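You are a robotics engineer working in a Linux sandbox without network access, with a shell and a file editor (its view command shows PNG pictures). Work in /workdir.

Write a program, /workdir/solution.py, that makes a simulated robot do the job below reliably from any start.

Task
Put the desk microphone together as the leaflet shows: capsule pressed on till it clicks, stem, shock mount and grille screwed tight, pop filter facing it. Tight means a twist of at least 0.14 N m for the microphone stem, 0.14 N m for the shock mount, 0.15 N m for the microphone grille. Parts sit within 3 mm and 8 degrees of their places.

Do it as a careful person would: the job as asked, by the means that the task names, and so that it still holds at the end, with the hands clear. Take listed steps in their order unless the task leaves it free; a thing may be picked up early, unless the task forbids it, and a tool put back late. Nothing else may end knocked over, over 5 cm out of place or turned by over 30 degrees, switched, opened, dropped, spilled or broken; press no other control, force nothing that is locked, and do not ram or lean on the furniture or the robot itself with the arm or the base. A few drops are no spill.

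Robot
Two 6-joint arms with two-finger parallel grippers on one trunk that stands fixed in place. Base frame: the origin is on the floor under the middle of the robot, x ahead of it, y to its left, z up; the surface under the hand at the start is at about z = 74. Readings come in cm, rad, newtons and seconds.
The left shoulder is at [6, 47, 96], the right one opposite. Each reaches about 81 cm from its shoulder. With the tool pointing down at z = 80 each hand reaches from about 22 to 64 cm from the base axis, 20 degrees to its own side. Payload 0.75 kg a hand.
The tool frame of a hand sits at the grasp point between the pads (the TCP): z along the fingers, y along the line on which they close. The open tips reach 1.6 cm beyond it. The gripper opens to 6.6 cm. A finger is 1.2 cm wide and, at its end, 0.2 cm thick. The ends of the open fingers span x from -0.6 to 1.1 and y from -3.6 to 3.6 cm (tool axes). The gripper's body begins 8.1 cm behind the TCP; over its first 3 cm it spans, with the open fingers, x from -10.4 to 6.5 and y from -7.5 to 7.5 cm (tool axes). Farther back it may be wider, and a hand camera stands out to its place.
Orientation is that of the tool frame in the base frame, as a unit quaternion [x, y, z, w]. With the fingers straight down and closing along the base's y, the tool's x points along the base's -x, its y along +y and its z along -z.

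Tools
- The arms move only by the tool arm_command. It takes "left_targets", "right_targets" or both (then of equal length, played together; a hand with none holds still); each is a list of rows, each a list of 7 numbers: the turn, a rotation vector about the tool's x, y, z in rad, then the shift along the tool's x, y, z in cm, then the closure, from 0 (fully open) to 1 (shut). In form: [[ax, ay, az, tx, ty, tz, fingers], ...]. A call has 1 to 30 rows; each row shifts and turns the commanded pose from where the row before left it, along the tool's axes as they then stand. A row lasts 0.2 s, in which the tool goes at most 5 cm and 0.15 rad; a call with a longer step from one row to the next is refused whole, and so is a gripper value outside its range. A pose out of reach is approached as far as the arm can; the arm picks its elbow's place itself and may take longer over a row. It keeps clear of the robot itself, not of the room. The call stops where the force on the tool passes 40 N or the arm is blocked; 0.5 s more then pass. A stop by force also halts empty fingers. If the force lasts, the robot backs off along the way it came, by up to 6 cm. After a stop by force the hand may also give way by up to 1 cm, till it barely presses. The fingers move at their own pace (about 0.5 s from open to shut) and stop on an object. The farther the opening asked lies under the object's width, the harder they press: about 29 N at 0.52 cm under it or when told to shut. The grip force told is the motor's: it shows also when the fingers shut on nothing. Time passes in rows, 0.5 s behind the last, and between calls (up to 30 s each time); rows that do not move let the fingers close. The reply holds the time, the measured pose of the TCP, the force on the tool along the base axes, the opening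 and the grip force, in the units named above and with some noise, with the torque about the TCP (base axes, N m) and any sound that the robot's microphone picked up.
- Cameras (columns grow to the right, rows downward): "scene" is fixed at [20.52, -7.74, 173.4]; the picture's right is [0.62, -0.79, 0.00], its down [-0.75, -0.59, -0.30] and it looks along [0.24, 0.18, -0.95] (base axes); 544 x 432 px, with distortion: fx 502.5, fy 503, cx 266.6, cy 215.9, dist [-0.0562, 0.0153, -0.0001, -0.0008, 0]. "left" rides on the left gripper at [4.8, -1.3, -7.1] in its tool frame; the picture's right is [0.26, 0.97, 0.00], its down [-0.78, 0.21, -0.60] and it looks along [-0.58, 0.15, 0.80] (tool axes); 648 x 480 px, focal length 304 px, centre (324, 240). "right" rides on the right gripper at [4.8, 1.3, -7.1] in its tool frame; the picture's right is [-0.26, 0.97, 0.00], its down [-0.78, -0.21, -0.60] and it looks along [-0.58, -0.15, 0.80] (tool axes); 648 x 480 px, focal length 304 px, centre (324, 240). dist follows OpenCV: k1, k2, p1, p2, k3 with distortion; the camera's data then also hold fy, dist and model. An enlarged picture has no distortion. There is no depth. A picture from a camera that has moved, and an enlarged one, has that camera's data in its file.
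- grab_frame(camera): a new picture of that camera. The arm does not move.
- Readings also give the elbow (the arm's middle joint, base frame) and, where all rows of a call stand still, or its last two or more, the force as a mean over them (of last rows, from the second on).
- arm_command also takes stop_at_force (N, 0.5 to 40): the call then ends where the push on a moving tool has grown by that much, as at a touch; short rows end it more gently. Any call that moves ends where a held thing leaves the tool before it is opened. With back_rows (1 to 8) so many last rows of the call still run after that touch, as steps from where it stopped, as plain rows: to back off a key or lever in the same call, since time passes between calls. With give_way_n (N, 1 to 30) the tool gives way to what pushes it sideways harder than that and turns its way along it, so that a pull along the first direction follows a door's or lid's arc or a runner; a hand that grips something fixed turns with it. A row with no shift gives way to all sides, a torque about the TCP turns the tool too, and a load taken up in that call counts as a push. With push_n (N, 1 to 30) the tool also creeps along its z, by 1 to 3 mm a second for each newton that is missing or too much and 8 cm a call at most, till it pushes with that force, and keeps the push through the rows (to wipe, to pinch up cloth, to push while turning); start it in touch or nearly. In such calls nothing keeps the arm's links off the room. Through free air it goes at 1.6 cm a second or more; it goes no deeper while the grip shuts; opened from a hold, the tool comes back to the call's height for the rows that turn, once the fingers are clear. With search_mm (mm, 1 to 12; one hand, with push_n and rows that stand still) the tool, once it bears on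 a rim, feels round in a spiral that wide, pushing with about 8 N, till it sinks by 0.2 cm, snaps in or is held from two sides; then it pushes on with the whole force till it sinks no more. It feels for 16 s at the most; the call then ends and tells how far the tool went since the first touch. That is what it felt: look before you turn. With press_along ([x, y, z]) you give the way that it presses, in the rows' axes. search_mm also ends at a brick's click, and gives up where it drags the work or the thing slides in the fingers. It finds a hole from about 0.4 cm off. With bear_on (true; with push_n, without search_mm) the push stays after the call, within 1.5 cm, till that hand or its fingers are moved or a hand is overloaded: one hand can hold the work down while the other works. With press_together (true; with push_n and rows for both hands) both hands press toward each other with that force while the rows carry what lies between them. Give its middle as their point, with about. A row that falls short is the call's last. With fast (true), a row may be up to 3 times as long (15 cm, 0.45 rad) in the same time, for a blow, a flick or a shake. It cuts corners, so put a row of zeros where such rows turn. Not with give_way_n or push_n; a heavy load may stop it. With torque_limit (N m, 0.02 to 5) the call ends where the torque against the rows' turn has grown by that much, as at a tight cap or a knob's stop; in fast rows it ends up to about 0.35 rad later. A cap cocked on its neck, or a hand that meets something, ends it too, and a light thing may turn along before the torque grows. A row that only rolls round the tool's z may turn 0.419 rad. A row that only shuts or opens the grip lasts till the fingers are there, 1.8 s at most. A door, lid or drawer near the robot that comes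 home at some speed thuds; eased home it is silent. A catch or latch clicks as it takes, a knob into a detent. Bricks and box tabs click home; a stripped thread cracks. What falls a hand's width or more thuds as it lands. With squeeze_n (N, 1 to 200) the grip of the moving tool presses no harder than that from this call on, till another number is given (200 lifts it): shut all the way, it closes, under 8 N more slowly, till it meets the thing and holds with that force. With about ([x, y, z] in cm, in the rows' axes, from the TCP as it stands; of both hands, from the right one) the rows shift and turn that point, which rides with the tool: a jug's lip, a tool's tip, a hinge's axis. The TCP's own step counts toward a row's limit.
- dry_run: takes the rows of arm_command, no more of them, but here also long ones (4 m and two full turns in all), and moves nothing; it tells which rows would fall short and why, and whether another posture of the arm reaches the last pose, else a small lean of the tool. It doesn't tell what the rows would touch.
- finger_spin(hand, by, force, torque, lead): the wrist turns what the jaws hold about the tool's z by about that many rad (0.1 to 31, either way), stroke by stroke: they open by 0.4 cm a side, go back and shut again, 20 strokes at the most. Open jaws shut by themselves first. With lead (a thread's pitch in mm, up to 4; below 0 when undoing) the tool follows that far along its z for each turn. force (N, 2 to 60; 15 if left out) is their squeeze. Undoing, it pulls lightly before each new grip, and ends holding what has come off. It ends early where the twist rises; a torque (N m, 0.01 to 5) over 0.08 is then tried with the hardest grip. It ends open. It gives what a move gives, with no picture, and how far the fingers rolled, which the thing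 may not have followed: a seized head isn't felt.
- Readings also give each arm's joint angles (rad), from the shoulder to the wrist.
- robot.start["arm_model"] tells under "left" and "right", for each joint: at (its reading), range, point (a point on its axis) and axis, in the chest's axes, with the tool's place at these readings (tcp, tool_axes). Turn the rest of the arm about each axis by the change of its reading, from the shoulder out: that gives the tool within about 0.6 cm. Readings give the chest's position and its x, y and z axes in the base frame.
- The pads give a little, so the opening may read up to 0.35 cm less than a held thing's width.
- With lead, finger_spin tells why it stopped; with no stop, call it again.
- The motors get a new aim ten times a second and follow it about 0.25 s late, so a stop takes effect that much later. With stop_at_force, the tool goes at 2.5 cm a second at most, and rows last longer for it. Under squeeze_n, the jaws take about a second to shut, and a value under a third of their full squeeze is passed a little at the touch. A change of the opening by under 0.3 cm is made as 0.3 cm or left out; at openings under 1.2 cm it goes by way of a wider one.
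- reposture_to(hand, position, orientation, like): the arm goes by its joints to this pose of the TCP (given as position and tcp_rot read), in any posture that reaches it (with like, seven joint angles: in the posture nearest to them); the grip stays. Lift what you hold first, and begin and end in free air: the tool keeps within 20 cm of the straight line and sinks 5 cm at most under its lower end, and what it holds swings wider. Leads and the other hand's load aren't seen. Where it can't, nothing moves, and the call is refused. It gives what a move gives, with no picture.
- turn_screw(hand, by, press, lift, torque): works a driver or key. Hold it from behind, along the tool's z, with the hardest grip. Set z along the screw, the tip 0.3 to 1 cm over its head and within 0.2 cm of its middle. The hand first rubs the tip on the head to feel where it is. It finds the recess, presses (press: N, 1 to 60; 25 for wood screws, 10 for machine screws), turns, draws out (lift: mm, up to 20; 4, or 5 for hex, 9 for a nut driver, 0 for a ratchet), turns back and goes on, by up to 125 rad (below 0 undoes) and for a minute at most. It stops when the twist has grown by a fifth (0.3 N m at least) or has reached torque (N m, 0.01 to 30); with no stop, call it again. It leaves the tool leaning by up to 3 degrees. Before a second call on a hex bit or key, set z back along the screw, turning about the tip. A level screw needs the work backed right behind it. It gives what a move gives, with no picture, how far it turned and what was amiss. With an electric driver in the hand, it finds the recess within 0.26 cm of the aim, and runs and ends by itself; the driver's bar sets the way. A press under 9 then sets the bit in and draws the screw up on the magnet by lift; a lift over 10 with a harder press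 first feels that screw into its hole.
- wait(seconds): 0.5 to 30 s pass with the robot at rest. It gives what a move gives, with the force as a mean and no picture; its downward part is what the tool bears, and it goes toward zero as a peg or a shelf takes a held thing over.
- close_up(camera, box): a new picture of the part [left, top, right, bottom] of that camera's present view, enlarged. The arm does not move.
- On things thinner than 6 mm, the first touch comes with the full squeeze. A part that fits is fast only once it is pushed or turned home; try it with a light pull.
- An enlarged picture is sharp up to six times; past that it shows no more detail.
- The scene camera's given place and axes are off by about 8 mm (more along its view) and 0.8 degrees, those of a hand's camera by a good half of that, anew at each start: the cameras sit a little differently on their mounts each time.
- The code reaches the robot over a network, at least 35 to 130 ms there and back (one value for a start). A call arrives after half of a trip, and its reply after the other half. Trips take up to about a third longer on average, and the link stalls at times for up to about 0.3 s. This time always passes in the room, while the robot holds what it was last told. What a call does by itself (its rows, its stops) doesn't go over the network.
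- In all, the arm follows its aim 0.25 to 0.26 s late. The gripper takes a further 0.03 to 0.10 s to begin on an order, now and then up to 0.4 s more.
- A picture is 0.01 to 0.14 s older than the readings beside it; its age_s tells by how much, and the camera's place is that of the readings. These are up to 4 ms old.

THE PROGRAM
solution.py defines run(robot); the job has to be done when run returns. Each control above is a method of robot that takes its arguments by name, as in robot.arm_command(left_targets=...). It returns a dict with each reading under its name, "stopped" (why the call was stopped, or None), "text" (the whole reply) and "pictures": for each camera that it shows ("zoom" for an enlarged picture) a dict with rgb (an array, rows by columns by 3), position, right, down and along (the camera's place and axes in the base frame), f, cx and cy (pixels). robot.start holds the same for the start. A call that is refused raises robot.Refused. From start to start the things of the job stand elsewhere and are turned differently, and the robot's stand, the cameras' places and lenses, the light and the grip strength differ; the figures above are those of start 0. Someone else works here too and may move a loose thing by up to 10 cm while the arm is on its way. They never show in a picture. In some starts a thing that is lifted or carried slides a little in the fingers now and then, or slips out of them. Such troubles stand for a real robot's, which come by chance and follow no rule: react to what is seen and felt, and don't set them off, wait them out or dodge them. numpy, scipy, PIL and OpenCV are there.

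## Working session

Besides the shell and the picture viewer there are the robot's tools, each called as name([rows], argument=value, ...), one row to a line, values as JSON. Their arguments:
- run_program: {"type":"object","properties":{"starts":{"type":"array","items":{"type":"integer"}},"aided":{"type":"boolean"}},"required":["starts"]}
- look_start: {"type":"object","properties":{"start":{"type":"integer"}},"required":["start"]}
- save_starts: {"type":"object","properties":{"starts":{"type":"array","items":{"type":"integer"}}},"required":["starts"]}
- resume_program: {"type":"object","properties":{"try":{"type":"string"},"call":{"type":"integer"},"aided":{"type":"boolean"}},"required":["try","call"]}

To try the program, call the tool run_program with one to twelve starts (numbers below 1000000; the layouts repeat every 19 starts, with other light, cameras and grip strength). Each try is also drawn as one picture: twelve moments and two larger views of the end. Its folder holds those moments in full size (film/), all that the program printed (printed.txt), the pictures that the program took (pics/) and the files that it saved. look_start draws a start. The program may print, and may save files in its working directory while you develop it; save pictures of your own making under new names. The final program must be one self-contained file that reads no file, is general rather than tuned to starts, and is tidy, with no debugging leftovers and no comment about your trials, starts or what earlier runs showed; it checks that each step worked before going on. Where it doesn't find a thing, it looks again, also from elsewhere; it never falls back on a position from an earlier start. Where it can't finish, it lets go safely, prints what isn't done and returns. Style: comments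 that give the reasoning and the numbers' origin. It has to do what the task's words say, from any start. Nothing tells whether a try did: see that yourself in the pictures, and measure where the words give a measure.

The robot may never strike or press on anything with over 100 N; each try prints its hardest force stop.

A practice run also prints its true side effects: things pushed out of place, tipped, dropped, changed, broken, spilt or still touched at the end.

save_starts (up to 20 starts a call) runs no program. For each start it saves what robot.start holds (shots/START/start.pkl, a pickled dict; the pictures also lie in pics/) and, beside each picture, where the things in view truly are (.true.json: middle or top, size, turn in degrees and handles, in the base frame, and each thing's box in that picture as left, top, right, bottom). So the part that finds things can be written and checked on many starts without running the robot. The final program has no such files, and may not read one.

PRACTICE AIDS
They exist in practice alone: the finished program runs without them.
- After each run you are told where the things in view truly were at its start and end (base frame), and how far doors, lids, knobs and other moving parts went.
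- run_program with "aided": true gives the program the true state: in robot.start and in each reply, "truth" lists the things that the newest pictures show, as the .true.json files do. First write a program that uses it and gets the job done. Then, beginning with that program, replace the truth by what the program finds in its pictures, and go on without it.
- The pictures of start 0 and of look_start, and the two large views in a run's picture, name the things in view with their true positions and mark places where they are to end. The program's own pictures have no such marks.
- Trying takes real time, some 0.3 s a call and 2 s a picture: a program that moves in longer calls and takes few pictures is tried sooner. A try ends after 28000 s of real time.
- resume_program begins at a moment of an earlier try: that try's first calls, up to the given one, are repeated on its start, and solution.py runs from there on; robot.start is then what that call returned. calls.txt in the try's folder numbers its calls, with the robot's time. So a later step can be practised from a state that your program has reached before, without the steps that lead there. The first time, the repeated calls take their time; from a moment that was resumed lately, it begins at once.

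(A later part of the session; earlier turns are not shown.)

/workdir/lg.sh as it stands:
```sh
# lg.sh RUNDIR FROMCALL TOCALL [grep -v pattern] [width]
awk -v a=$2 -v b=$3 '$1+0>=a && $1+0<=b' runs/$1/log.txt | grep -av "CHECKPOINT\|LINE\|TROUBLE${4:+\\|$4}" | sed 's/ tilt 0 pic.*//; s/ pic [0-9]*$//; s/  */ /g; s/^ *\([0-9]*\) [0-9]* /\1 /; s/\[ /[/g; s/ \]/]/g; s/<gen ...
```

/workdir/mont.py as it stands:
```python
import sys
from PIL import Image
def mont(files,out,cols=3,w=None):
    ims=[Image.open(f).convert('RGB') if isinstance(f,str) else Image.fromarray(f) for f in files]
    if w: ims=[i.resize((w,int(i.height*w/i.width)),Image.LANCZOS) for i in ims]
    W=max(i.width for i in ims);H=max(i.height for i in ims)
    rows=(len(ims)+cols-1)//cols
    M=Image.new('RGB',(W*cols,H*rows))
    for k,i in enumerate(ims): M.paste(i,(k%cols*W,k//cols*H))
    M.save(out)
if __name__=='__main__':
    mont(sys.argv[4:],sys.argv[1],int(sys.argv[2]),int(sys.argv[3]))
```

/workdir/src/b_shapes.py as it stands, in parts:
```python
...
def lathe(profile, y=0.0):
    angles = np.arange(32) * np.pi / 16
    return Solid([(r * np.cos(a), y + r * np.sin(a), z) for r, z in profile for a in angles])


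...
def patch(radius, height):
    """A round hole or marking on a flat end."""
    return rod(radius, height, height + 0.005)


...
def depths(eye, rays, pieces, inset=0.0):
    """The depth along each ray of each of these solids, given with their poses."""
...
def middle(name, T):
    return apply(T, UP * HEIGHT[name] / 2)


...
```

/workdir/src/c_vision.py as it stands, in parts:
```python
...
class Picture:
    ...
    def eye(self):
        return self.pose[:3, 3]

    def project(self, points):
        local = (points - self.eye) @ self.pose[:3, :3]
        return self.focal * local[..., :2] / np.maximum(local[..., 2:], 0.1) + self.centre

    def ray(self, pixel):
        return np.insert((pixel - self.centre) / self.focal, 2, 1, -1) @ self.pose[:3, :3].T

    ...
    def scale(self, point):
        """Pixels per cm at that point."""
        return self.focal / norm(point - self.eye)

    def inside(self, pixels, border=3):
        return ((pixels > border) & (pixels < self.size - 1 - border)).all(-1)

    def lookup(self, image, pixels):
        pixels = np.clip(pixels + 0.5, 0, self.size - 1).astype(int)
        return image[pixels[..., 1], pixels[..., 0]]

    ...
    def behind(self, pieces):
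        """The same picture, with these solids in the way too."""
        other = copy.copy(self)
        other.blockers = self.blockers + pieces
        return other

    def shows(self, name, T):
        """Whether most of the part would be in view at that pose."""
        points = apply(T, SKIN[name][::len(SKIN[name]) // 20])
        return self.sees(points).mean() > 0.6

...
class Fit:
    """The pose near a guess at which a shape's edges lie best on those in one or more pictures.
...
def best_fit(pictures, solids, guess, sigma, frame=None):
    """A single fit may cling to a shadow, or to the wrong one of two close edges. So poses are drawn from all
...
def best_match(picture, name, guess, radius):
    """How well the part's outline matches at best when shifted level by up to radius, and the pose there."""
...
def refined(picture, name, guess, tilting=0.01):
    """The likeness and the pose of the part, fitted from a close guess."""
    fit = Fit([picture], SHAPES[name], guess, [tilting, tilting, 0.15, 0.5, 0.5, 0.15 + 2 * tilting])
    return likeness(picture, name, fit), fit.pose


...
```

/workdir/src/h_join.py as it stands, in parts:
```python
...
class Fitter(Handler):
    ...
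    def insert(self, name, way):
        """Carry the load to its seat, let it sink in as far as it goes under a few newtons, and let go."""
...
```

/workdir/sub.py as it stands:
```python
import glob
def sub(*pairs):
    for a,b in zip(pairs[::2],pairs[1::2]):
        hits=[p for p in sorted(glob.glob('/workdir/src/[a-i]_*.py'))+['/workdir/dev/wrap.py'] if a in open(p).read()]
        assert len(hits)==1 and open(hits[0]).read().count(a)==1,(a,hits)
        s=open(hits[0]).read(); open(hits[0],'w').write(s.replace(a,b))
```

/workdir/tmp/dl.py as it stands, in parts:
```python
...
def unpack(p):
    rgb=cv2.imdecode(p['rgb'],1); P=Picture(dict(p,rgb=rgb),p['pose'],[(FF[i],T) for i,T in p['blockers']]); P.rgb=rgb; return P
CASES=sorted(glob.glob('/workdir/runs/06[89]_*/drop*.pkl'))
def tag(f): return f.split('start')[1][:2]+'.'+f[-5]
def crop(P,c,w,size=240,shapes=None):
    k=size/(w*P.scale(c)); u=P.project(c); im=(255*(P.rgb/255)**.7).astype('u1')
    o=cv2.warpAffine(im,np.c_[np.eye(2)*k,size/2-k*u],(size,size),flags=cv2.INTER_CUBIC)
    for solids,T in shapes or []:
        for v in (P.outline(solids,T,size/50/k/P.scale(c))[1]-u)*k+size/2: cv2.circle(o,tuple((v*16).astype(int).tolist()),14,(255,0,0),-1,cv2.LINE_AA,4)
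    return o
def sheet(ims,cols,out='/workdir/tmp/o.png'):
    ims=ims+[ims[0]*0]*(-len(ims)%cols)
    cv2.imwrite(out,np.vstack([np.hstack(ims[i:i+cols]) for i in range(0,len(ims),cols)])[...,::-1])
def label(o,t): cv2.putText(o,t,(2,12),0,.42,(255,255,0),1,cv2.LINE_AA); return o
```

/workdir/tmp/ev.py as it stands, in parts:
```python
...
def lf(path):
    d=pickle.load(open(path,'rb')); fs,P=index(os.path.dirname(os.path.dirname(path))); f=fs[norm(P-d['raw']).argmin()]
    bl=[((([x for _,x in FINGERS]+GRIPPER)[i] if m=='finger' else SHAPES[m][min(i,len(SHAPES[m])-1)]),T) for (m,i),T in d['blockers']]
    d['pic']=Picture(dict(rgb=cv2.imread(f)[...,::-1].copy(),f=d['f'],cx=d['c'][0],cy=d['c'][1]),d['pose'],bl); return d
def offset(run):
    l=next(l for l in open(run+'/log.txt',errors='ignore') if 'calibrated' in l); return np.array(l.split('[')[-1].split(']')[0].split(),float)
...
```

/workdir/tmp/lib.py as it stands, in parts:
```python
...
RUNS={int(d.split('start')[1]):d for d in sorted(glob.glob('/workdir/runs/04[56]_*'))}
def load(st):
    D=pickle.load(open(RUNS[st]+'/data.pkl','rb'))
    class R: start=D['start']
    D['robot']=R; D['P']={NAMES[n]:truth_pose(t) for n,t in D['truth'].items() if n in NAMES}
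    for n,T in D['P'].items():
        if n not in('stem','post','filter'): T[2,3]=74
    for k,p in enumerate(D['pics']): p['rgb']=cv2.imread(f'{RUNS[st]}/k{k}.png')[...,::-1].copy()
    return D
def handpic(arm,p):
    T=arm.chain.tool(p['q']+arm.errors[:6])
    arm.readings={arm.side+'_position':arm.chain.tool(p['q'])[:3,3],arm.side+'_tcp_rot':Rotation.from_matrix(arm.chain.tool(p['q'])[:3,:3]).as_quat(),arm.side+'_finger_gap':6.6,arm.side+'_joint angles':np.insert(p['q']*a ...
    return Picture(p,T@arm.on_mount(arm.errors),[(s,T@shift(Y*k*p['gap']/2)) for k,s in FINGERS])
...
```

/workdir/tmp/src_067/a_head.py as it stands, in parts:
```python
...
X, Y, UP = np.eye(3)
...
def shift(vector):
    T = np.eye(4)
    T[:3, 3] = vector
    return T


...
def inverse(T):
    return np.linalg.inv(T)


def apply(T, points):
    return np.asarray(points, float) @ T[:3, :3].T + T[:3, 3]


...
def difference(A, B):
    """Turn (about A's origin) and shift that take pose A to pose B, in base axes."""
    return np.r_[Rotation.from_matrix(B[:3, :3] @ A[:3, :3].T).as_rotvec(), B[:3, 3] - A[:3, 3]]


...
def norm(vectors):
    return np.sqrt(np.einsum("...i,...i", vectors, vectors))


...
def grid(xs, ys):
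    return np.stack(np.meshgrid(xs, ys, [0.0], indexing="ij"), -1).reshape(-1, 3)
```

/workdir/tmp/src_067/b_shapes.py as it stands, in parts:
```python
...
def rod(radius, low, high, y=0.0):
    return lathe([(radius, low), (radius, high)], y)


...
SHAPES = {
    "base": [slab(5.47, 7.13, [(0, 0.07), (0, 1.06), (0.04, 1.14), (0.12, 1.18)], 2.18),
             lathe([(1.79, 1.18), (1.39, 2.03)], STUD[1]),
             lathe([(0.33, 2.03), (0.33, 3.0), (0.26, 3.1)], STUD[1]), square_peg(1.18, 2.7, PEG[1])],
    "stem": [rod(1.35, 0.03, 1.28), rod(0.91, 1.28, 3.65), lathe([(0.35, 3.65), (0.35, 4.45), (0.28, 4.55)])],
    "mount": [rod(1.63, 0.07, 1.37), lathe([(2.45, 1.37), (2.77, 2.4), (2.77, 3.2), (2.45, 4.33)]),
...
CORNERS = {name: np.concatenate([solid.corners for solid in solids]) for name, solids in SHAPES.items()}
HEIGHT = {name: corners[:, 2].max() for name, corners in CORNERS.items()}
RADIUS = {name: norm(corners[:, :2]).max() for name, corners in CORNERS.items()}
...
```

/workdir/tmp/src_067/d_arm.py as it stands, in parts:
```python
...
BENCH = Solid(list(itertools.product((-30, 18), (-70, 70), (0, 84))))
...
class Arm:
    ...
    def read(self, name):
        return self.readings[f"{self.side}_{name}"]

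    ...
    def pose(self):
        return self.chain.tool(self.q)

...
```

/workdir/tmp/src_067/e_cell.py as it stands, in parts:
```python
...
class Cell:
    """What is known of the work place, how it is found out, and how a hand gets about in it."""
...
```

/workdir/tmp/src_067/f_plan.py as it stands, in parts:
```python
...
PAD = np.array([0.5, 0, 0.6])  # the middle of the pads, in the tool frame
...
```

```bash
cd /workdir; cat > tmp/v2.py <<'E'
exec(open('/workdir/tmp/dl.py').read())
GT=pickle.load(open('/workdir/tmp/gt.pkl','rb')); ims=[]
for a in sys.argv[1:]:
    t,k=a.split(':'); f=next(f for f in CASES if tag(f)==t); D=pickle.load(open(f,'rb')); n=D['name']
    P=unpack((D['close']+[D['scene']])[int(k)]); T=refined(P,n,GT[f])[1] if 0 else Fit([P],SHAPES[n],GT[f],[.02]*3+[.2]*3,.2).pose
    ims.append(label(crop(P,middle(n,T),max(HEIGHT[n],2*RADIUS[n])*1.35+.5,250,[(SHAPES[n],T)]),a))
sheet(ims,6)
E
python3 tmp/v2.py 37.7:0 37.7:1 37.7:3 34.6:3 34.6:1 36.6:0 32.7:0 32.7:1 34.1:1 34.1:2 36.0:0 36.0:3 37.4:1 37.4:2 35.4:2 35.4:1 37.3:2 36.7:3 37.1:0 37.1:1 37.1:2 36.5:1 34.5:1 37.6:2
```

```text
(no output)
```

View /workdir/tmp/o.png

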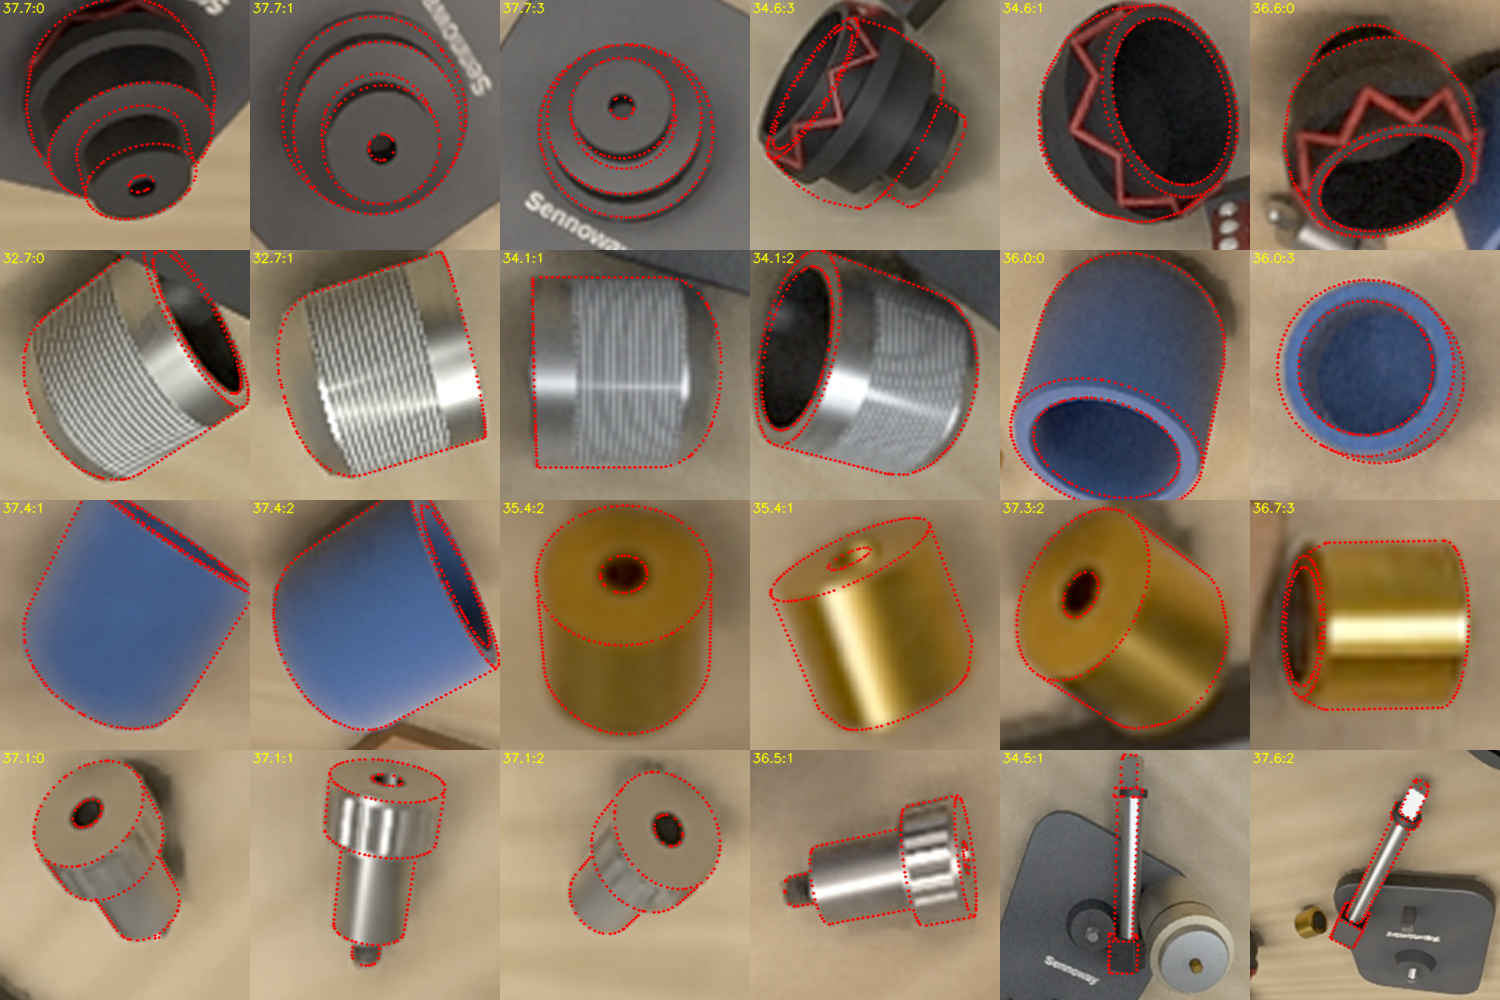

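```bash
cd /workdir; export OMP_NUM_THREADS=1 OPENBLAS_NUM_THREADS=1; cat > tmp/m1.py <<'E'
exec(open('/workdir/tmp/dl.py').read())
GT=pickle.load(open('/workdir/tmp/gt.pkl','rb')); V=[]
for f in GT:
    D=pickle.load(open(f,'rb'))
    if D['name']=='mount': V+=[(unpack(p),GT[f],tag(f)) for p in D['close']+[D['scene']]]
def model(p): return [rod(p[0],.07,p[1]),rod(p[2],p[1],4.33),lathe([(p[3],p[4]),(p[3],p[5])]),patch(2.13,4.33),patch(.36,.065)]
def score(S):
    F=[Fit([P],S,T,[.02]*3+[.2]*3,.2) for P,T,_ in V]; return np.array([f.quality for f in F])
print('old',score(SHAPES['mount']).mean(),score(SHAPES['mount']))
S=[rod(1.35,.07,1.37)]+SHAPES['mount'][1:]; print('foot',score(S).mean(),score(S))
p=np.array([1.35,1.37,2.45,2.77,2.4,2.95]); b=score(model(p)).mean()
for step in (.15,.07):
    for k in range(6):
        for s in (1,-1):
            while True:
                q=p.copy(); q[k]+=s*step; v=score(model(q)).mean()
                if v<=b: break
                p,b=q,v
    print(p,b,score(model(p)),flush=True)
sheet([crop(P,middle('mount',T),8,250,[(model(p),Fit([P],model(p),T,[.02]*3+[.2]*3,.2).pose)]) for P,T,_ in V[4:8]+V[12:20]],6)
E
python3 tmp/m1.py
```

```text
old 0.6743674233549839 [0.8  0.8  0.69 0.52 0.71 0.71 0.67 0.3  0.74 0.75 0.73 0.76 0.72 0.73 0.76 0.8  0.53 0.59 0.5  0.68]
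foot 0.6605570040262405 [0.73 0.8  0.72 0.52 0.71 0.72 0.37 0.35 0.69 0.75 0.67 0.76 0.67 0.73 0.74 0.8  0.67 0.54 0.61 0.65]
[1.5  1.37 2.45 2.92 2.85 2.8 ] 0.7416070697849483 [0.74 0.86 0.71 0.45 0.82 0.74 0.67 0.39 0.75 0.88 0.71 0.81 0.73 0.84 0.74 0.94 0.69 0.8  0.71 0.88]
[1.5  1.51 2.45 2.92 2.85 2.8 ] 0.7440964677201671 [0.77 0.84 0.68 0.47 0.84 0.71 0.68 0.24 0.81 0.83 0.74 0.83 0.78 0.86 0.73 0.93 0.75 0.82 0.75 0.82]
```

View /workdir/tmp/o.png

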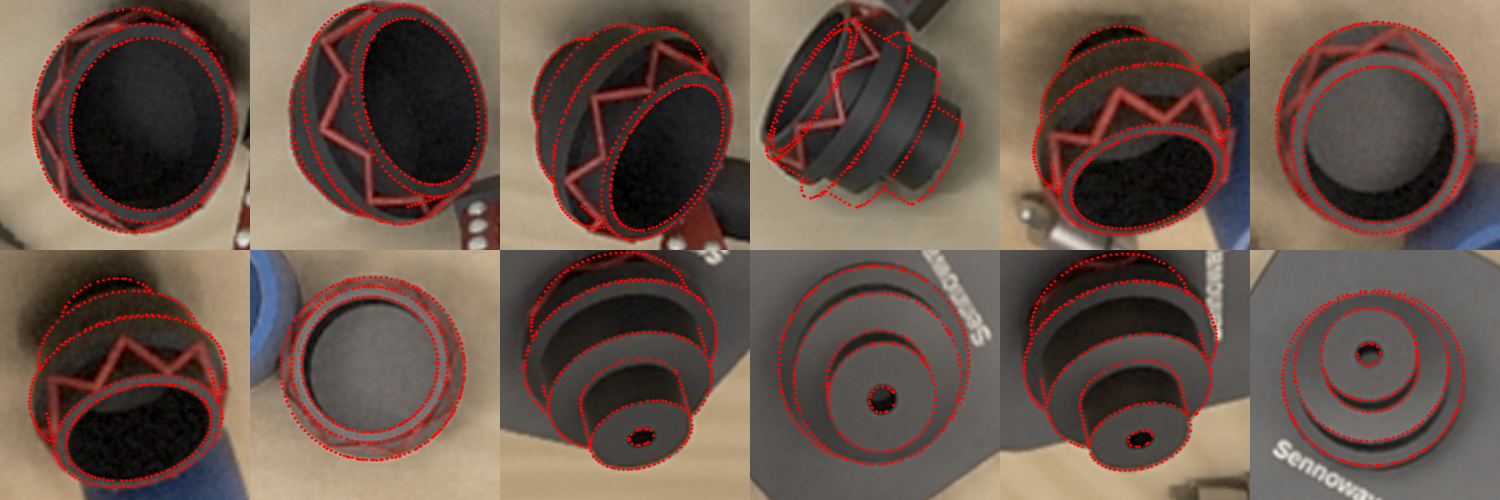

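```bash
cd /workdir; export OMP_NUM_THREADS=1 OPENBLAS_NUM_THREADS=1; cat tmp/ev.py; for r in 067_start20 067_start23; do sh lg.sh $r 0 700 "measL\|inspL\|outlook" 130 | awk '/INSERT mount/,/GRIP body/' | grep -v "stroke\|close\|insp mount\|lowered" | head -36; done
```

```text
import sys; sys.path.insert(0,'/workdir/tmp')
from lib import *
import functools, random
@functools.lru_cache(None)
def index(run):
    fs=[f for f in glob.glob(run+'/pics/*.png') if 'zoom' not in f and 'scene' not in f]
    return fs,np.array([json.load(open(f[:-3]+'json'))['position'] for f in fs])
def lf(path):
    d=pickle.load(open(path,'rb')); fs,P=index(os.path.dirname(os.path.dirname(path))); f=fs[norm(P-d['raw']).argmin()]
    bl=[((([x for _,x in FINGERS]+GRIPPER)[i] if m=='finger' else SHAPES[m][min(i,len(SHAPES[m])-1)]),T) for (m,i),T in d['blockers']]
    d['pic']=Picture(dict(rgb=cv2.imread(f)[...,::-1].copy(),f=d['f'],cx=d['c'][0],cy=d['c'][1]),d['pose'],bl); return d
def offset(run):
    l=next(l for l in open(run+'/log.txt',errors='ignore') if 'calibrated' in l); return np.array(l.split('[')[-1].split(']')[0].split(),float)
def error(d,T,run):
    t=d['truth'].get(d['name'])
    return np.inf if t is None else norm(apply(T,UP*t['size'][2]/2)-t['centre']-offset(run))
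if __name__=='__main__':
  old=Picture.outline
  def new(self,solids,T,spacing):
    p,u,n=old(self,solids,T,spacing)
    k=np.unique((u/(0.7*spacing*self.scale(T[:3,3]))).round(),axis=0,return_index=True)[1]; k.sort()
    return p[k],u[k],n[k]
  out=[]
  for run in sorted(glob.glob('/workdir/runs/06[45]_*'))[int(sys.argv[1])::2]:
    fs=[f for f in sorted(glob.glob(run+'/fits/*.pkl')) if 'built' not in f]
    random.seed(0)
    for f in fs:
        d=pickle.load(open(f,'rb')); e=error(d,d['fit'],run)
        if e<1.2 and random.random()>.22: continue
        d=lf(f); q=[]
        for o in (old,new):
            Picture.outline=o; F=Fit(d['pic'],SHAPES[d['name']],d['guess'],d['sigma'],0.1,*d['a'],start=d['fit']); q.append(F.quality)
        out.append((f.split('runs/')[1],d['name'],e,*q,F.length))
  pickle.dump(out,open(f'/workdir/tmp/ev{sys.argv[1]}.pkl','wb'))
440 INSERT mount l lean40 c1.0 at[36.7 -13.8 79.9] q[-1.1 0.9 1. 0. 0.5 -0.]
450 meas mount q0.79 l43 d [-0.1 -0.2 0.] [0.01 0. 0.] err [0.09 0.07 -0.13]
450 sight built q0.73 l42 d [-0.1 -0.2 -0.8] [0.11 -0.01 -0.02] err [0.06 0.07 -0.02]
450 insp stem q0.63 l21 d [-0.3 -0.2 -0.] [-0.01 0.01 -0.01] err [0.01 0.1 -0.03]
455 meas mount q0.78 l43 d [-0.1 -0.2 0.] [0.01 -0.01 0.] err [0.14 0.07 -0.14] tilt 1
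455 sight built q0.74 l23 d [-0.7 -0.3 0.6] [-0.32 0.05 0.2] err [-0.27 0.14 0.2]
455 insp stem q0.76 l15 d [-0.4 -0.1 0.] [-0.03 0.02 0.01] err [-0.32 0.19 0.21]
466 tap [0.44 0.23] at [0.43 0.16 -0.31] F [-0.9, 2.8, 4.4]
471 tap [0. 0.] at [0.13 -0.05 -0.32] F [-1.4, 3.5, 6.2]
478 tap [-0.08 0.] at [-0.09 -0.17 -0.3] F [-1.3, 1.1, 5.4]
482 tap [-0.04 0.08] at [-0.06 -0.06 -0.32] F [0.2, 0.4, 5.4]
487 tap [0. 0.12] at [0.23 0.05 -0.3] F [-0.1, 0.6, 4.6]
491 tap [0. 0.12] at [0.18 0.16 -0.33] F [-2.3, 3.9, 6.7]
496 tap [-0.04 0.12] at [-0.02 -0.05 -0.33] F [-1.2, 4.1, 2.2]
501 tap [-0.04 0.16] at [0.04 0.03 -0.34] F [-2.0, 5.3, 3.7]
506 tap [-0.12 0.16] at [0. 0.04 -0.33] F [0.2, 1.0, 8.2]
514 meas mount q0.78 l42 d [-0.2 -0.4 0.] [0.02 0. 0.02] err [0.15 -0.01 -0.05] tilt 1
514 sight built q0.73 l44 d [-0.1 -0.2 -1.1] [0.35 -0.07 0.04] err [0.07 0.07 0.04]
514 insp stem q0.62 l20 d [-0.1 -0.1 -0.] [-0. 0. -0.] err [0.03 0.1 0.03]
519 meas mount q0.78 l44 d [-0.3 -0.4 0.] [0.02 -0.02 0.] err [0.09 0.05 -0.09] tilt 1
519 sight built q0.72 l24 d [-0.4 -0.3 1.4] [-0.06 -0.02 -0.03] err [0. 0.05 -0.03]
519 insp stem q0.59 l15 d [-0.3 0. 0.] [-0.03 0. 0.] err [-0.04 0.07 -0.03]
529 tap [0.44 0.23] at [0.56 0.18 -0.07] F [-1.1, 2.6, 2.3]
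533 tap [0. 0.] at [0.05 -0.27 -0.09] F [0.7, -3.1, 7.9]
538 tap [0. 0.] at [0.11 0.02 -0.53] F [1.7, -4.6, 0.6]
542 let go left mount [36.78 -13.62 80.19] F [-2.3, 6.6, 9.2]
548 sight built q1.00 l7 d [0. -0. -0.2] [0.07 -0.05 0.02] err [0.07 0. 0.02]
554 sight built q0.89 l33 d [0.1 0.1 -0.4] [-0.04 0.06 -0.07] err [0.03 0.06 -0.07]
559 sight built q0.88 l32 d [0.2 0.1 0.9] [0.09 -0.04 -0.02] err [0.12 0.01 -0.02]
575 sight built q0.92 l32 d [0.3 0.1 0.1] [0. -0. -0.] err [0.13 0. -0.]
593 sight built q0.91 l32 d [0.2 0.2 0.] [-0.05 0.01 -0.04] err [0.08 0.01 -0.04]
611 sight built q0.89 l34 d [0.3 0.1 -0.1] [0.06 0.02 -0.04] err [0.14 0.02 -0.04]
629 sight built q0.90 l33 d [0.3 0.1 0.4] [-0.05 -0.02 0.02] err [0.1 -0. 0.02]
646 sight built q0.91 l33 d [0.2 0.1 -0.] [0.01 -0. -0.04] err [0.12 -0.01 -0.04]
658 let go right None None F [-0.3, -0.9, 1.0]
665 sight built q0.91 l40 d [-0. -0. -0.2] [-0.19 -0.04 -0.] err [-0.08 -0.05 -0.]
375 INSERT mount l lean30 c0.4 at[38.7 -7.7 79.9] q[-1. 0.8 1.1 -0.1 0.7 0.1]
379 meas mount q0.80 l43 d [-0.1 -0.2 -0.] [0.01 -0.01 0.01] err [0.33 0.06 -0.] tilt 1
379 sight built q0.80 l49 d [-0.5 -0.2 -0.2] [0.13 0.08 0.13] err [0.31 0.08 0.13]
379 insp stem q0.70 l24 d [0.1 -0.4 0.] [-0.01 0.02 0.01] err [0.29 0.05 0.15]
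381 meas mount q0.80 l44 d [-0.1 -0.2 0.] [0.01 -0. 0.] err [0.31 0.05 0.06] tilt 1
381 sight built q0.76 l50 d [-0.2 -0.1 0.1] [0.01 -0.05 0.08] err [0.31 0.03 0.08]
381 insp stem q0.67 l23 d [-0.1 -0.4 0.] [-0.02 0.07 0.] err [0.28 0.05 0.09]
389 tap [0.44 0.23] at [0.42 0.09 -0.03] F [-1.9, 4.2, 1.3]
394 tap [0. 0.] at [-0.05 -0.04 -0.03] F [-0.5, 1.7, 3.7]
400 tap [0.12 0.04] at [0.24 -0.11 -0.08] F [-0.7, 0.1, 6.9]
404 tap [0.08 0.12] at [0.24 0. -0.08] F [-0.1, 1.1, 5.4]
409 tap [0.04 0.12] at [-0.01 -0.07 -0.11] F [-0.4, 0.1, 7.0]
414 tap [0.08 0.12] at [0.07 -0.05 -0.11] F [-0.5, 0.5, 1.0]
421 tap [0. 0.16] at [0.09 0.12 -0.1] F [-1.4, 3.1, 4.2]
427 tap [-0.12 0.16] at [0.04 0.17 -0.09] F [-1.6, 2.8, 4.0]
432 tap [-0.16 0.12] at [-0.12 -0.12 -0.15] F [-0.3, -0.6, 7.3]
436 meas mount q0.54 l45 d [1.2 0.6 -0.] [0.01 0.09 0.08] err [0.34 -0.09 0.01] tilt 5
436 sight built q0.80 l47 d [-0.4 -0.1 -0.2] [0.01 0.01 0.13] err [0.32 0.06 0.13]
436 insp stem q0.73 l26 d [-0.2 -0.1 0.] [-0.01 0.04 0.01] err [0.3 0.05 0.15]
438 meas mount q0.55 l44 d [1.3 0.6 -0.] [-0.03 0.09 0.] err [0.37 -0.02 -0.01] tilt 4
438 sight built q0.77 l49 d [-0.2 -0.1 -0.1] [0. -0. 0.13] err [0.32 0.06 0.13]
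438 insp stem q0.66 l26 d [-0. -0.7 0.] [-0.01 0.05 0.] err [0.28 0.05 0.14]
445 tap [0.45 0.23] at [0.55 0.08 -0.1] F [-2.4, 2.2, 7.0]
450 tap [0. 0.] at [0.09 -0.09 -0.12] F [-1.0, 4.4, 7.2]
455 tap [-0.08 0.04] at [-0.21 -0.28 -0.15] F [-1.5, 0.2, 5.7]
461 tap [-0.08 0.04] at [0.01 -0.16 -0.19] F [-0.2, -0.2, 6.7]
465 tap [-0.04 0.08] at [0.02 -0.08 -0.15] F [-0.1, 1.2, -0.1]
471 tap [-0.04 0.12] at [0.01 0.05 -0.22] F [-0.8, 1.9, 6.4]
476 tap [-0.2 0.] at [0.11 -0.07 -0.23] F [-1.0, 2.5, 5.6]
481 tap [-0.2 0.] at [-0.04 0. -0.26] F [-0.1, 0.4, 4.8]
487 tap [-0.16 0.16] at [-0.12 -0.04 -0.29] F [0.4, -1.5, 5.8]
491 meas mount q0.49 l43 d [-0. -0. 0.] [-0.16 0.28 0.43] err [0.12 0.12 0.16] tilt 6
491 sight built q0.77 l45 d [-0.3 -0. 0.1] [-0.05 0.08 0.16] err [0.27 0.15 0.16]
491 insp stem q0.67 l25 d [-0.2 -0.2 0.] [0. 0.02 0.01] err [0.27 0.11 0.17]
494 meas mount q0.50 l43 d [0.3 0.1 0.] [-0.03 0.03 0.02] err [0.18 0.06 0.23] tilt 7
494 sight built q0.75 l48 d [-0.4 -0.1 -0.] [0.03 0.01 0.22] err [0.3 0.17 0.22]
```

```bash
cd /workdir; export OMP_NUM_THREADS=1 OPENBLAS_NUM_THREADS=1; sh lg.sh 067_start23 430 620 "measLS\|insp\|sight\|outlook\|tap" 130 | head -24; cat > tmp/m2.py <<'E'
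import sys; sys.path.insert(0,'/workdir/tmp')
from ev import *
M={'old':SHAPES['mount'],
 'A':[rod(1.5,.07,1.45),rod(2.45,1.45,4.33),lathe([(2.88,2.8),(2.88,3.2),(2.5,4.3)]),patch(2.13,4.33),patch(.36,.065)],
 'B':[rod(1.5,.07,1.45),rod(2.45,1.45,4.33),rod(2.88,2.75,3.2),patch(2.13,4.33),patch(.36,.065)],
 'C':[rod(1.5,.07,1.45),rod(2.45,1.45,4.33),rod(2.9,2.8,2.85),patch(2.13,4.33),patch(.36,.065)]}
fs=[f for r in sorted(glob.glob('/workdir/runs/06[57]_*')) for f in sorted(glob.glob(r+'/fits/*_mount.pkl')) if '_measL_' in f or '_find_' in f or '_insp_' in f]
random.seed(1); random.shuffle(fs); fs=[f for k in('_measL_','_find_','_insp_') for f in [f for f in fs if k in f][:24]]+glob.glob('/workdir/runs/067_start23/fits/04[3-9]*_measL_mount.pkl')
R={}
for f in fs[int(sys.argv[1])::2]:
    d=lf(f); run=os.path.dirname(os.path.dirname(f)); t=d['truth'].get('mount')
    if t is None: continue
    for k,S in M.items():
        F=best_fit([d['pic']],S,d['guess'],np.array(d['sigma']),*d['a'])
        e=apply(F.pose,UP*t['size'][2]/2)-t['centre']-offset(run)
        R[f,k]=(F.quality,*e,np.degrees(np.arccos(min(1,F.pose[2,2]))),t['tilt'])
pickle.dump(R,open(f'/workdir/tmp/m2_{sys.argv[1]}.pkl','wb'))
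E
(python3 tmp/m2.py 0 & python3 tmp/m2.py 1; wait); cat > tmp/m3.py <<'E'
import pickle,numpy as np
np.set_printoptions(suppress=True,precision=2,linewidth=200)
R=pickle.load(open('tmp/m2_0.pkl','rb'))|pickle.load(open('tmp/m2_1.pkl','rb'))
for kind in('_measL_','_find_','_insp_'):
    for m in sorted({k for _,k in R}):
        A=np.array([v for (f,k),v in R.items() if k==m and kind in f]); A=A[(np.linalg.norm(A[:,1:4],axis=1)<1)&(A[:,5]<20)]
        print(kind,m,len(A),'q',A[:,0].mean().round(2),'mean',A[:,1:4].mean(0),'rms',np.sqrt((A[:,1:4]**2).mean(0)),'tilt err',np.abs(A[:,4]-A[:,5]).mean().round(2))
for (f,k),v in sorted(R.items()):
    if 'start23/fits/04' in f and 'measL' in f: print(f[-22:-16],k,np.array(v))
E
python3 tmp/m3.py
```

```text
436 meas mount q0.54 l45 d [1.2 0.6 -0.] [0.01 0.09 0.08] err [0.34 -0.09 0.01] tilt 5
436 measL mount q0.58 l43 d [2. 1. -0.] [-0.01 0.15 0.07] err [0.34 -0.06 -0.01] tilt 5
438 meas mount q0.55 l44 d [1.3 0.6 -0.] [-0.03 0.09 0.] err [0.37 -0.02 -0.01] tilt 4
438 measL mount q0.57 l43 d [2.2 1.1 -0.] [-0.04 0.17 -0.] err [0.37 0.03 -0.01] tilt 4
491 meas mount q0.49 l43 d [-0. -0. 0.] [-0.16 0.28 0.43] err [0.12 0.12 0.16] tilt 6
491 measL mount q0.49 l42 d [2.6 1.3 -0.] [-0.16 0.36 0.29] err [0.17 0.11 0.03] tilt 6
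494 meas mount q0.50 l43 d [0.3 0.1 0.] [-0.03 0.03 0.02] err [0.18 0.06 0.23] tilt 7
494 measL mount q0.49 l42 d [2.8 1.4 0.] [-0.04 0.12 -0.11] err [0.22 0.06 0.1] tilt 7
548 meas mount q0.49 l40 d [-0.2 -0.1 0.] [-0.04 0.01 0.11] err [0.17 0.02 0.26] tilt 9
548 measL mount q0.53 l24 d [14.4 7.3 0.] [-0.45 0.78 0.33] err [0.03 0.24 0.4] tilt 9
550 meas mount q0.48 l42 d [0.1 0.1 0.] [-0.12 0.17 0.24] err [0.01 0.15 0.55] tilt 10
550 measL mount q0.54 l24 d [13. 6.6 0.1] [-0.45 0.74 0.3] err [-0.08 0.24 0.54] tilt 10
597 !! trouble: the mount doesn't find its seat
597 PUT l lean30 c1.4 at[38. 16. 74.] q[-1. 0.6 1.8 0.7 0.9 -2.]
599 meas mount q0.48 l42 d [-0.1 0.2 -0.] [0.2 0.1 -0.22] err [0.23 -0.09 0.13] tilt 10
599 measL mount q0.52 l25 d [-7.4 12.6 -0.3] [-0.59 -0.39 0.04] err [-0.09 -0.31 0.32] tilt 10
605 let go left mount [38.24 15.87 74.32] F [-2.7, 1.2, 15.8]
611 find mount q0.78 l45 d [0. 0. 0.] [-0.31 0.15 -0.09] err [0.19 0.05 -0.09]
612 let go left None None F [0.3, 0.6, -2.1]
_measL_ A 26 q 0.73 mean [-0.14  0.02  0.02] rms [0.19 0.13 0.1 ] tilt err 0.81
_measL_ B 26 q 0.76 mean [-0.14  0.03  0.04] rms [0.2  0.13 0.14] tilt err 0.67
_measL_ C 26 q 0.77 mean [-0.14  0.02  0.01] rms [0.18 0.12 0.12] tilt err 0.96
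_measL_ old 26 q 0.76 mean [-0.14 -0.    0.  ] rms [0.2  0.13 0.1 ] tilt err 1.06
_find_ A 20 q 0.81 mean [-0.11  0.    0.01] rms [0.15 0.15 0.07] tilt err 0.19
_find_ B 20 q 0.83 mean [-0.11  0.    0.01] rms [0.15 0.15 0.07] tilt err 0.19
_find_ C 20 q 0.83 mean [-0.1   0.01 -0.  ] rms [0.14 0.15 0.07] tilt err 0.27
_find_ old 20 q 0.75 mean [-0.1   0.01 -0.  ] rms [0.14 0.15 0.08] tilt err 0.27
_insp_ A 23 q 0.77 mean [-0.06  0.01 -0.04] rms [0.15 0.06 0.11] tilt err 0.24
_insp_ B 23 q 0.83 mean [-0.06  0.01 -0.04] rms [0.15 0.05 0.11] tilt err 0.23
_insp_ C 23 q 0.81 mean [-0.07  0.01 -0.05] rms [0.15 0.05 0.12] tilt err 0.29
_insp_ old 23 q 0.74 mean [-0.06  0.01 -0.05] rms [0.15 0.05 0.11] tilt err 0.26
s/0436 A [ 0.52 -0.11 -0.03  0.01  2.63  5.  ]
s/0436 B [ 0.53 -0.21  0.14  0.16  5.4   5.  ]
s/0436 C [ 0.51 -0.09 -0.03  0.02  2.43  5.  ]
s/0436 old [ 0.58 -0.01 -0.07 -0.01  2.38  5.  ]
s/0438 A [ 0.51 -0.05  0.13  0.02  1.66  4.  ]
s/0438 B [ 0.51 -0.16  0.19  0.14  3.95  4.  ]
s/0438 C [ 0.5  -0.06  0.03 -0.01  1.33  4.  ]
s/0438 old [ 0.57  0.02  0.02 -0.01  1.28  4.  ]
s/0491 A [ 0.42 -0.2   0.13  0.03  1.52  6.  ]
s/0491 B [ 0.42 -0.31  0.26  0.17  3.96  6.  ]
s/0491 C [ 0.41 -0.2   0.14 -0.14 13.66  6.  ]
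s/0491 old [ 0.49 -0.18  0.1   0.03  1.18  6.  ]
s/0494 A [ 0.45 -0.19  0.11  0.12  3.11  7.  ]
s/0494 B [ 0.45 -0.11 -0.1   0.44 14.07  7.  ]
s/0494 C [ 0.44 -0.2   0.19  0.16  3.85  7.  ]
s/0494 old [ 0.49 -0.13  0.05  0.1   3.    7.  ]
```

```bash
cd /workdir; export OMP_NUM_THREADS=1 OPENBLAS_NUM_THREADS=1; python3 - <<'E'
from sub import sub
sub('''black=[rod(1.63, 0.07, 1.37), lathe([(2.45, 1.37), (2.77, 2.4), (2.77, 3.2), (2.45, 4.33)])],''','''black=[rod(1.5, 0.07, 1.45), rod(2.45, 1.45, 4.33), rod(2.88, 2.75, 3.2)],''')
E
cat > tmp/m4.py <<'E'
import sys; sys.path.insert(0,'/workdir/tmp')
from ev import *
for f in sorted(glob.glob('/workdir/runs/067_start23/fits/0[3-5]*_measL_mount.pkl')):
    d=lf(f); run=os.path.dirname(os.path.dirname(f)); t=d['truth'].get('mount'); o=f[-22:-16]+f" true {t['tilt']}"
    for s in ([.003,.15,.003,.5,.08,.5],[.06,.15,.06,.5,.08,.5]):
        F=best_fit([d['pic']],SHAPES['mount'],d['guess'],np.array(s),*d['a'])
        o+=f"  | q{F.quality:.2f} {np.degrees(np.arccos(min(1,F.pose[2,2]))):.1f} {np.degrees(difference(d['guess'],F.pose)[:3]@d['a'][0][:3,:3]).round(1)}"
    print(o)
E
python3 tmp/m4.py
```

```text
s/0375 true 0  | q0.74 0.5 [-0.1  0.3  0. ]  | q0.74 0.6 [-0.1  0.3  0.4]
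s/0379 true 1  | q0.74 0.7 [-0.1  0.4  0. ]  | q0.70 0.8 [0.  0.2 0.9]
s/0381 true 1  | q0.71 1.0 [-0.1  0.3  0.1]  | q0.71 0.9 [-0.1  0.2  0.6]
s/0436 true 5  | q0.53 5.4 [-0.   5.3  0. ]  | q0.71 4.8 [-2.   3.9  2. ]
s/0438 true 4  | q0.51 3.9 [-0.   5.1  0. ]  | q0.73 3.9 [-1.6  3.9  2.8]
s/0491 true 6  | q0.42 4.0 [-0.   5.6  0. ]  | q0.72 6.4 [-4.4  3.8  4.6]
s/0494 true 7  | q0.45 14.1 [-0.  14.2  0. ]  | q0.75 7.3 [-3.9  3.8  5.6]
s/0548 true 9  | q0.45 13.2 [-0.  13.3  0. ]  | q0.78 9.5 [-4.1  7.1  5.5]
s/0550 true 10  | q0.48 19.1 [-0.  18.8  0. ]  | q0.77 9.8 [-4.3  7.1  5.1]
s/0599 true 10  | q0.51 10.6 [-0.  10.4  0. ]  | q0.79 10.2 [-4.8  8.8  3.8]
```

```bash
cd /workdir; cat tmp/tint.py; echo ----; cat tmp/det.py; ls runs | grep "^04[56]" | tr '\n' ' '; ls runs/046_start1* | head -12
```

```text
exec(open('/workdir/tmp/lib.py').read())
import collections
S=collections.defaultdict(list); TB=collections.defaultdict(list)
for run in sys.argv[1:]:
    files=sorted(glob.glob(run+'/fits/*.pkl'))
    files=[f for f in files if any(k in f for k in('_find_','_insp_','_meas_'))]
    for f in files[::2] if 'start1' not in run else files:
        d=loadfit(f); n=d['name']; pic=d['pic']; t=d['truth'].get(n); T=d['fit']
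        e=norm(middle(n,T)-t['centre']) if t else 99
        mask=pic.mask([(s,T) for s in SHAPES[n]]); inner=(cv2.erode(mask,None)>0)&(pic.mask(pic.blockers)==0)
        if not inner.any(): continue
        tint=np.median(pic.tints[inner],0); w=norm((tint-TINTS[n])/TINT_SPREAD[n])
        logs=np.log(pic.smooth+4); tab=(logs[0,0]@np.array([[1/3,-1,1],[1/3,0,-1],[1/3,1,0]]))-pic.tints[0,0]
        TB[run,d['file'].split('_')[-1]].append(tab)
        S[n,f.split('_')[-2],e<1.3].append(np.r_[np.exp(-(w/2.5)**2),tint])
for k in sorted(S):
    a=np.array(S[k]); print(k,len(a),'factor',np.percentile(a[:,0],[0,25,50,100]),'tint',np.median(a[:,1:],0),a[:,1:].std(0))
for k in TB: a=np.array(TB[k]); print(k,len(a),np.percentile(a,[0,25,50,75,100],axis=0).T.round(2).tolist())
----
exec(open('tmp/lib.py').read())
for st in sorted(RUNS)[int(sys.argv[1])::2]:
    D=load(st); c=Cell(D['robot']); arms=c.arms; E,B=pickle.load(open(f'tmp/err{st}.pkl','rb')); P=D['P']; P['rack']=P['post']@inverse(RACKED['post']); t0=time.time()
    for a,e in zip(arms,E): a.errors=e
    p=D['pics'][0]; pic=Picture(p,p['pose']); c.identify(['base'],[pic]); o=f"{st} {difference(P['base'],c.poses['base'])[2:5]} {time.time()-t0:.0f}s"
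    pic.pose=B@inverse(c.poses['base'])@pic.pose; c.poses['base']=B
    pics=[pic]+[handpic(arms[p['side']=='right'],p) for p in D['pics'] if p['tag']=='cal']
    Dl=B@inverse(P['base']); J=c.judge; bad={}
    def jj(n,T,p):
        r=J(n,T,p)
        if n!='rack' and min(norm(middle(n,r[1])-middle(m,Dl@P[m])) for m in P)>4: bad[n]=max(bad.get(n,0),round(float(r[0]),2))
        return r
    c.judge=jj; c.identify(['rack',*ROUND],pics); del c.judge; o=f'{st} {list(bad.values())}'
    for n in ['rack',*ROUND]:
        o+=f" {n} "+(f"{c.judge(n,c.poses[n],pics)[0]:.2f}/{norm(difference(Dl@P[n],c.poses[n])[3:]):.1f}" if n in c.poses else 'MISSING')
    c.chart(pics); print(o,len(c.others),f'{time.time()-t0:.0f}s',flush=True)
    c.robot=None
    for a in arms: a.robot=None
    pickle.dump(c,open(f'tmp/cell{st}.pkl','wb'))
045_start0 045_start18 045_start2 045_start8 046_start1 046_start10 046_start11 046_start12 046_start18 046_start2 046_start3 046_start4 046_start5 046_start6 046_start7 046_start9 runs/046_start1:
calls.txt
data.pkl
film
film.png
k0.png
k1.png
k10.png
k11.png
k12.png
k13.png
k14.png
```

```bash
cd /workdir; export OMP_NUM_THREADS=1 OPENBLAS_NUM_THREADS=1; python3 - <<'E'
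from sub import sub
sub('''    def mask(self, pieces):''','''    def sample(self, name, T):
        """The tints at which each paint of the part would show at that pose, and the share of bare table round it."""
        corners, margin = self.project(apply(T, CORNERS[name])), 0.7 * self.scale(T[:3, 3])
        pixels = grid(*np.linspace(corners.min(0) - margin, corners.max(0) + margin, 36).T)[:, :2]
        pixels = pixels[self.inside(pixels)]
        found = depths(self.eye, self.ray(pixels), [(solid, T) for solid in SHAPES[name]] + self.blockers)
        missed, tints = found.min(0) == np.inf, collections.defaultdict(list)
        for k, solid in enumerate(SHAPES[name]):
            tints[solid.paint].extend(self.lookup(self.tints, pixels[(found.argmin(0) == k) & ~missed]))
        return tints, self.lookup(self.bare, pixels[missed]).sum() / max(1, missed.sum())

    def mask(self, pieces):''',
'''        fit, pivoted, sunk = (best_fit([picture], solids, shift(-drop * UP) @ guess,
                                       [0.003, pivot, 0.003, slide, 0.08, slide], T @ shift(PAD))
                              for drop, pivot, slide in ((0, 0.015, 0.3), (0, 0.15, 0.5), (1.8, 0.15, 0.6)))''',
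'''        firm, loose = [0.003, 0.015, 0.003, 0.3, 0.08, 0.3], [0.05, 0.15, 0.05, 0.55, 0.08, 0.55]
        fit, pivoted, sunk = (best_fit([picture], solids, shift(-drop * UP) @ guess, sigma, T @ shift(PAD))
                              for drop, sigma in ((0, firm), (0, loose), (1.8, loose)))''',
'''The pads centre it and square it up, but it may slide between them and pivot about y.''','''The pads centre it and square it up, but it may slide between them and pivot, most easily about y.''',
"('LS' if sigma[3] == .6 else 'L' if max(sigma[:2]) > .1 else '')","('LS' if sys._getframe(1).f_locals.get('drop') else 'L' if max(sigma[:2]) > .1 else '')")
E
cat > tmp/ps.py <<'E'
exec(open('/workdir/tmp/lib.py').read()); exec(open('/workdir/tmp/dl.py').read())
GT=pickle.load(open('/workdir/tmp/gt.pkl','rb')); OUT=[]
def add(pic,n,T,others,kind):
    p=pic.behind([(s,P) for m,P in others.items() if m!=n for s in SHAPES[m]]+([(BENCH,np.eye(4))] if pic.eye[2]<150 else []))
    if not p.shows(n,T) or p.scale(T[:3,3])<6: return
    F=Fit([p],SHAPES[n],best_match(p,n,T,.8)[1],[.01,.01,.1,.4,.4,.15])
    if F.quality>.45:
        t,b=p.sample(n,F.pose); OUT.append((n,kind,F.quality,{k:np.array(v) for k,v in t.items() if len(v)},b))
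if sys.argv[1]=='0':
  for f in GT:
    D=pickle.load(open(f,'rb'))
    for p in [D['scene']]+D['sweep']+D['close']: add(unpack(p),D['name'],GT[f],{'base':D['known']['base'],'board':D['known']['board']},'fallen')
  for f in glob.glob('/workdir/runs/068*/first.pkl'):
    D=pickle.load(open(f,'rb')); pic=unpack(D['scene'])
    for n,T in D['poses'].items(): add(pic,n,T,D['poses'],'scene')
else:
  for st in sorted(RUNS):
    D=load(st); c=Cell(D['robot']); arms=c.arms; E,B=pickle.load(open(f'tmp/err{st}.pkl','rb')); P=D['P']; Dl=B@inverse(P['base']); P={n:Dl@T for n,T in P.items()}
    for a,e in zip(arms,E): a.errors=e
    for p in [p for p in D['pics'] if p['tag']=='cal'][::2]:
        pic=handpic(arms[p['side']=='right'],p)
        for n in P: add(pic,n,P[n],P,'hand')
pickle.dump(OUT,open(f'/workdir/tmp/ps{sys.argv[1]}.pkl','wb'))
E
time (python3 tmp/ps.py 0 & python3 tmp/ps.py 1; wait); cat > tmp/ps2.py <<'E'
import pickle,numpy as np,collections
np.set_printoptions(suppress=True,precision=2,linewidth=200)
O=pickle.load(open('tmp/ps0.pkl','rb'))+pickle.load(open('tmp/ps1.pkl','rb')); G=collections.defaultdict(list)
for n,kind,q,t,b in O:
    for k,v in t.items():
        if len(v)>3: G[k,n].append(v[np.linspace(0,len(v)-1,30).astype(int)])
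for k in sorted(G):
    a=np.concatenate(G[k]); print(k,len(G[k]),*np.percentile(a,[10,50,90],axis=0).T)
E
python3 tmp/ps2.py
```

```text
('black', 'body') 100 [-1.19 -0.78 -0.41] [-0.45 -0.28  0.06] [-0.03  0.08  0.12]
('black', 'capsule') 88 [-1.08 -0.77 -0.38] [-0.36  0.15  0.36] [-0.12 -0.05  0.07]
('black', 'filter') 73 [-1.58 -0.85 -0.47] [-0.08  0.27  0.43] [-0.15 -0.09  0.04]
('black', 'mount') 91 [-1.82 -1.13 -0.65] [-0.52  0.02  0.37] [-0.12  0.03  0.66]
('black', 'post') 100 [-1.73 -1.22 -0.7 ] [-0.25  0.06  0.38] [-0.13 -0.01  0.14]
('blue', 'foam') 66 [-1.04 -0.53 -0.2 ] [0.48 1.14 1.42] [-0.61 -0.42 -0.13]
('brass', 'body') 88 [-1.3  -0.87 -0.2 ] [-1.04 -0.41  0.1 ] [-0.05  0.08  0.17]
('brass', 'capsule') 100 [-1.   -0.64  0.07] [-1.45 -0.57 -0.1 ] [-0.02  0.12  0.25]
('champagne', 'body') 105 [-0.63 -0.38  0.22] [-0.33 -0.16  0.14] [-0.07  0.05  0.09]
('grey', 'base') 146 [-0.85 -0.66 -0.38] [0.31 0.4  0.44] [-0.16 -0.14 -0.1 ]
('hole', 'capsule') 7 [-1.95 -0.95 -0.44] [-1.58 -1.03 -0.5 ] [0.1  0.21 0.49]
('hole', 'grille') 12 [-2.15 -1.18 -0.15] [-0.05  0.21  0.38] [-0.13 -0.07  0.04]
('hole', 'mount') 91 [-2.84 -1.91 -0.87] [0.31 0.37 0.44] [-0.18 -0.13 -0.08]
('hole', 'stem') 50 [-1.8  -0.98 -0.41] [-0.17  0.    0.19] [-0.07  0.01  0.07]
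('steel', 'base') 146 [-1.31 -0.53  0.  ] [0.27 0.35 0.43] [-0.16 -0.12 -0.09]
('steel', 'body') 102 [-0.71 -0.41  0.29] [0.06 0.27 0.37] [-0.13 -0.1  -0.02]
('steel', 'grille') 94 [-0.67 -0.38  0.35] [0.01 0.23 0.41] [-0.14 -0.08  0.  ]
('steel', 'post') 100 [-0.79 -0.42 -0.1 ] [-0.13  0.04  0.35] [-0.12 -0.01  0.06]
('steel', 'stem') 106 [-0.68 -0.38  0.26] [-0.01  0.17  0.39] [-0.14 -0.06  0.01]
('wood', 'board') 52 [-0.76 -0.35 -0.16] [-0.36 -0.28 -0.17] [0.08 0.14 0.18]
real	0m30.617s
user	0m49.387s
sys	0m1.920s
```

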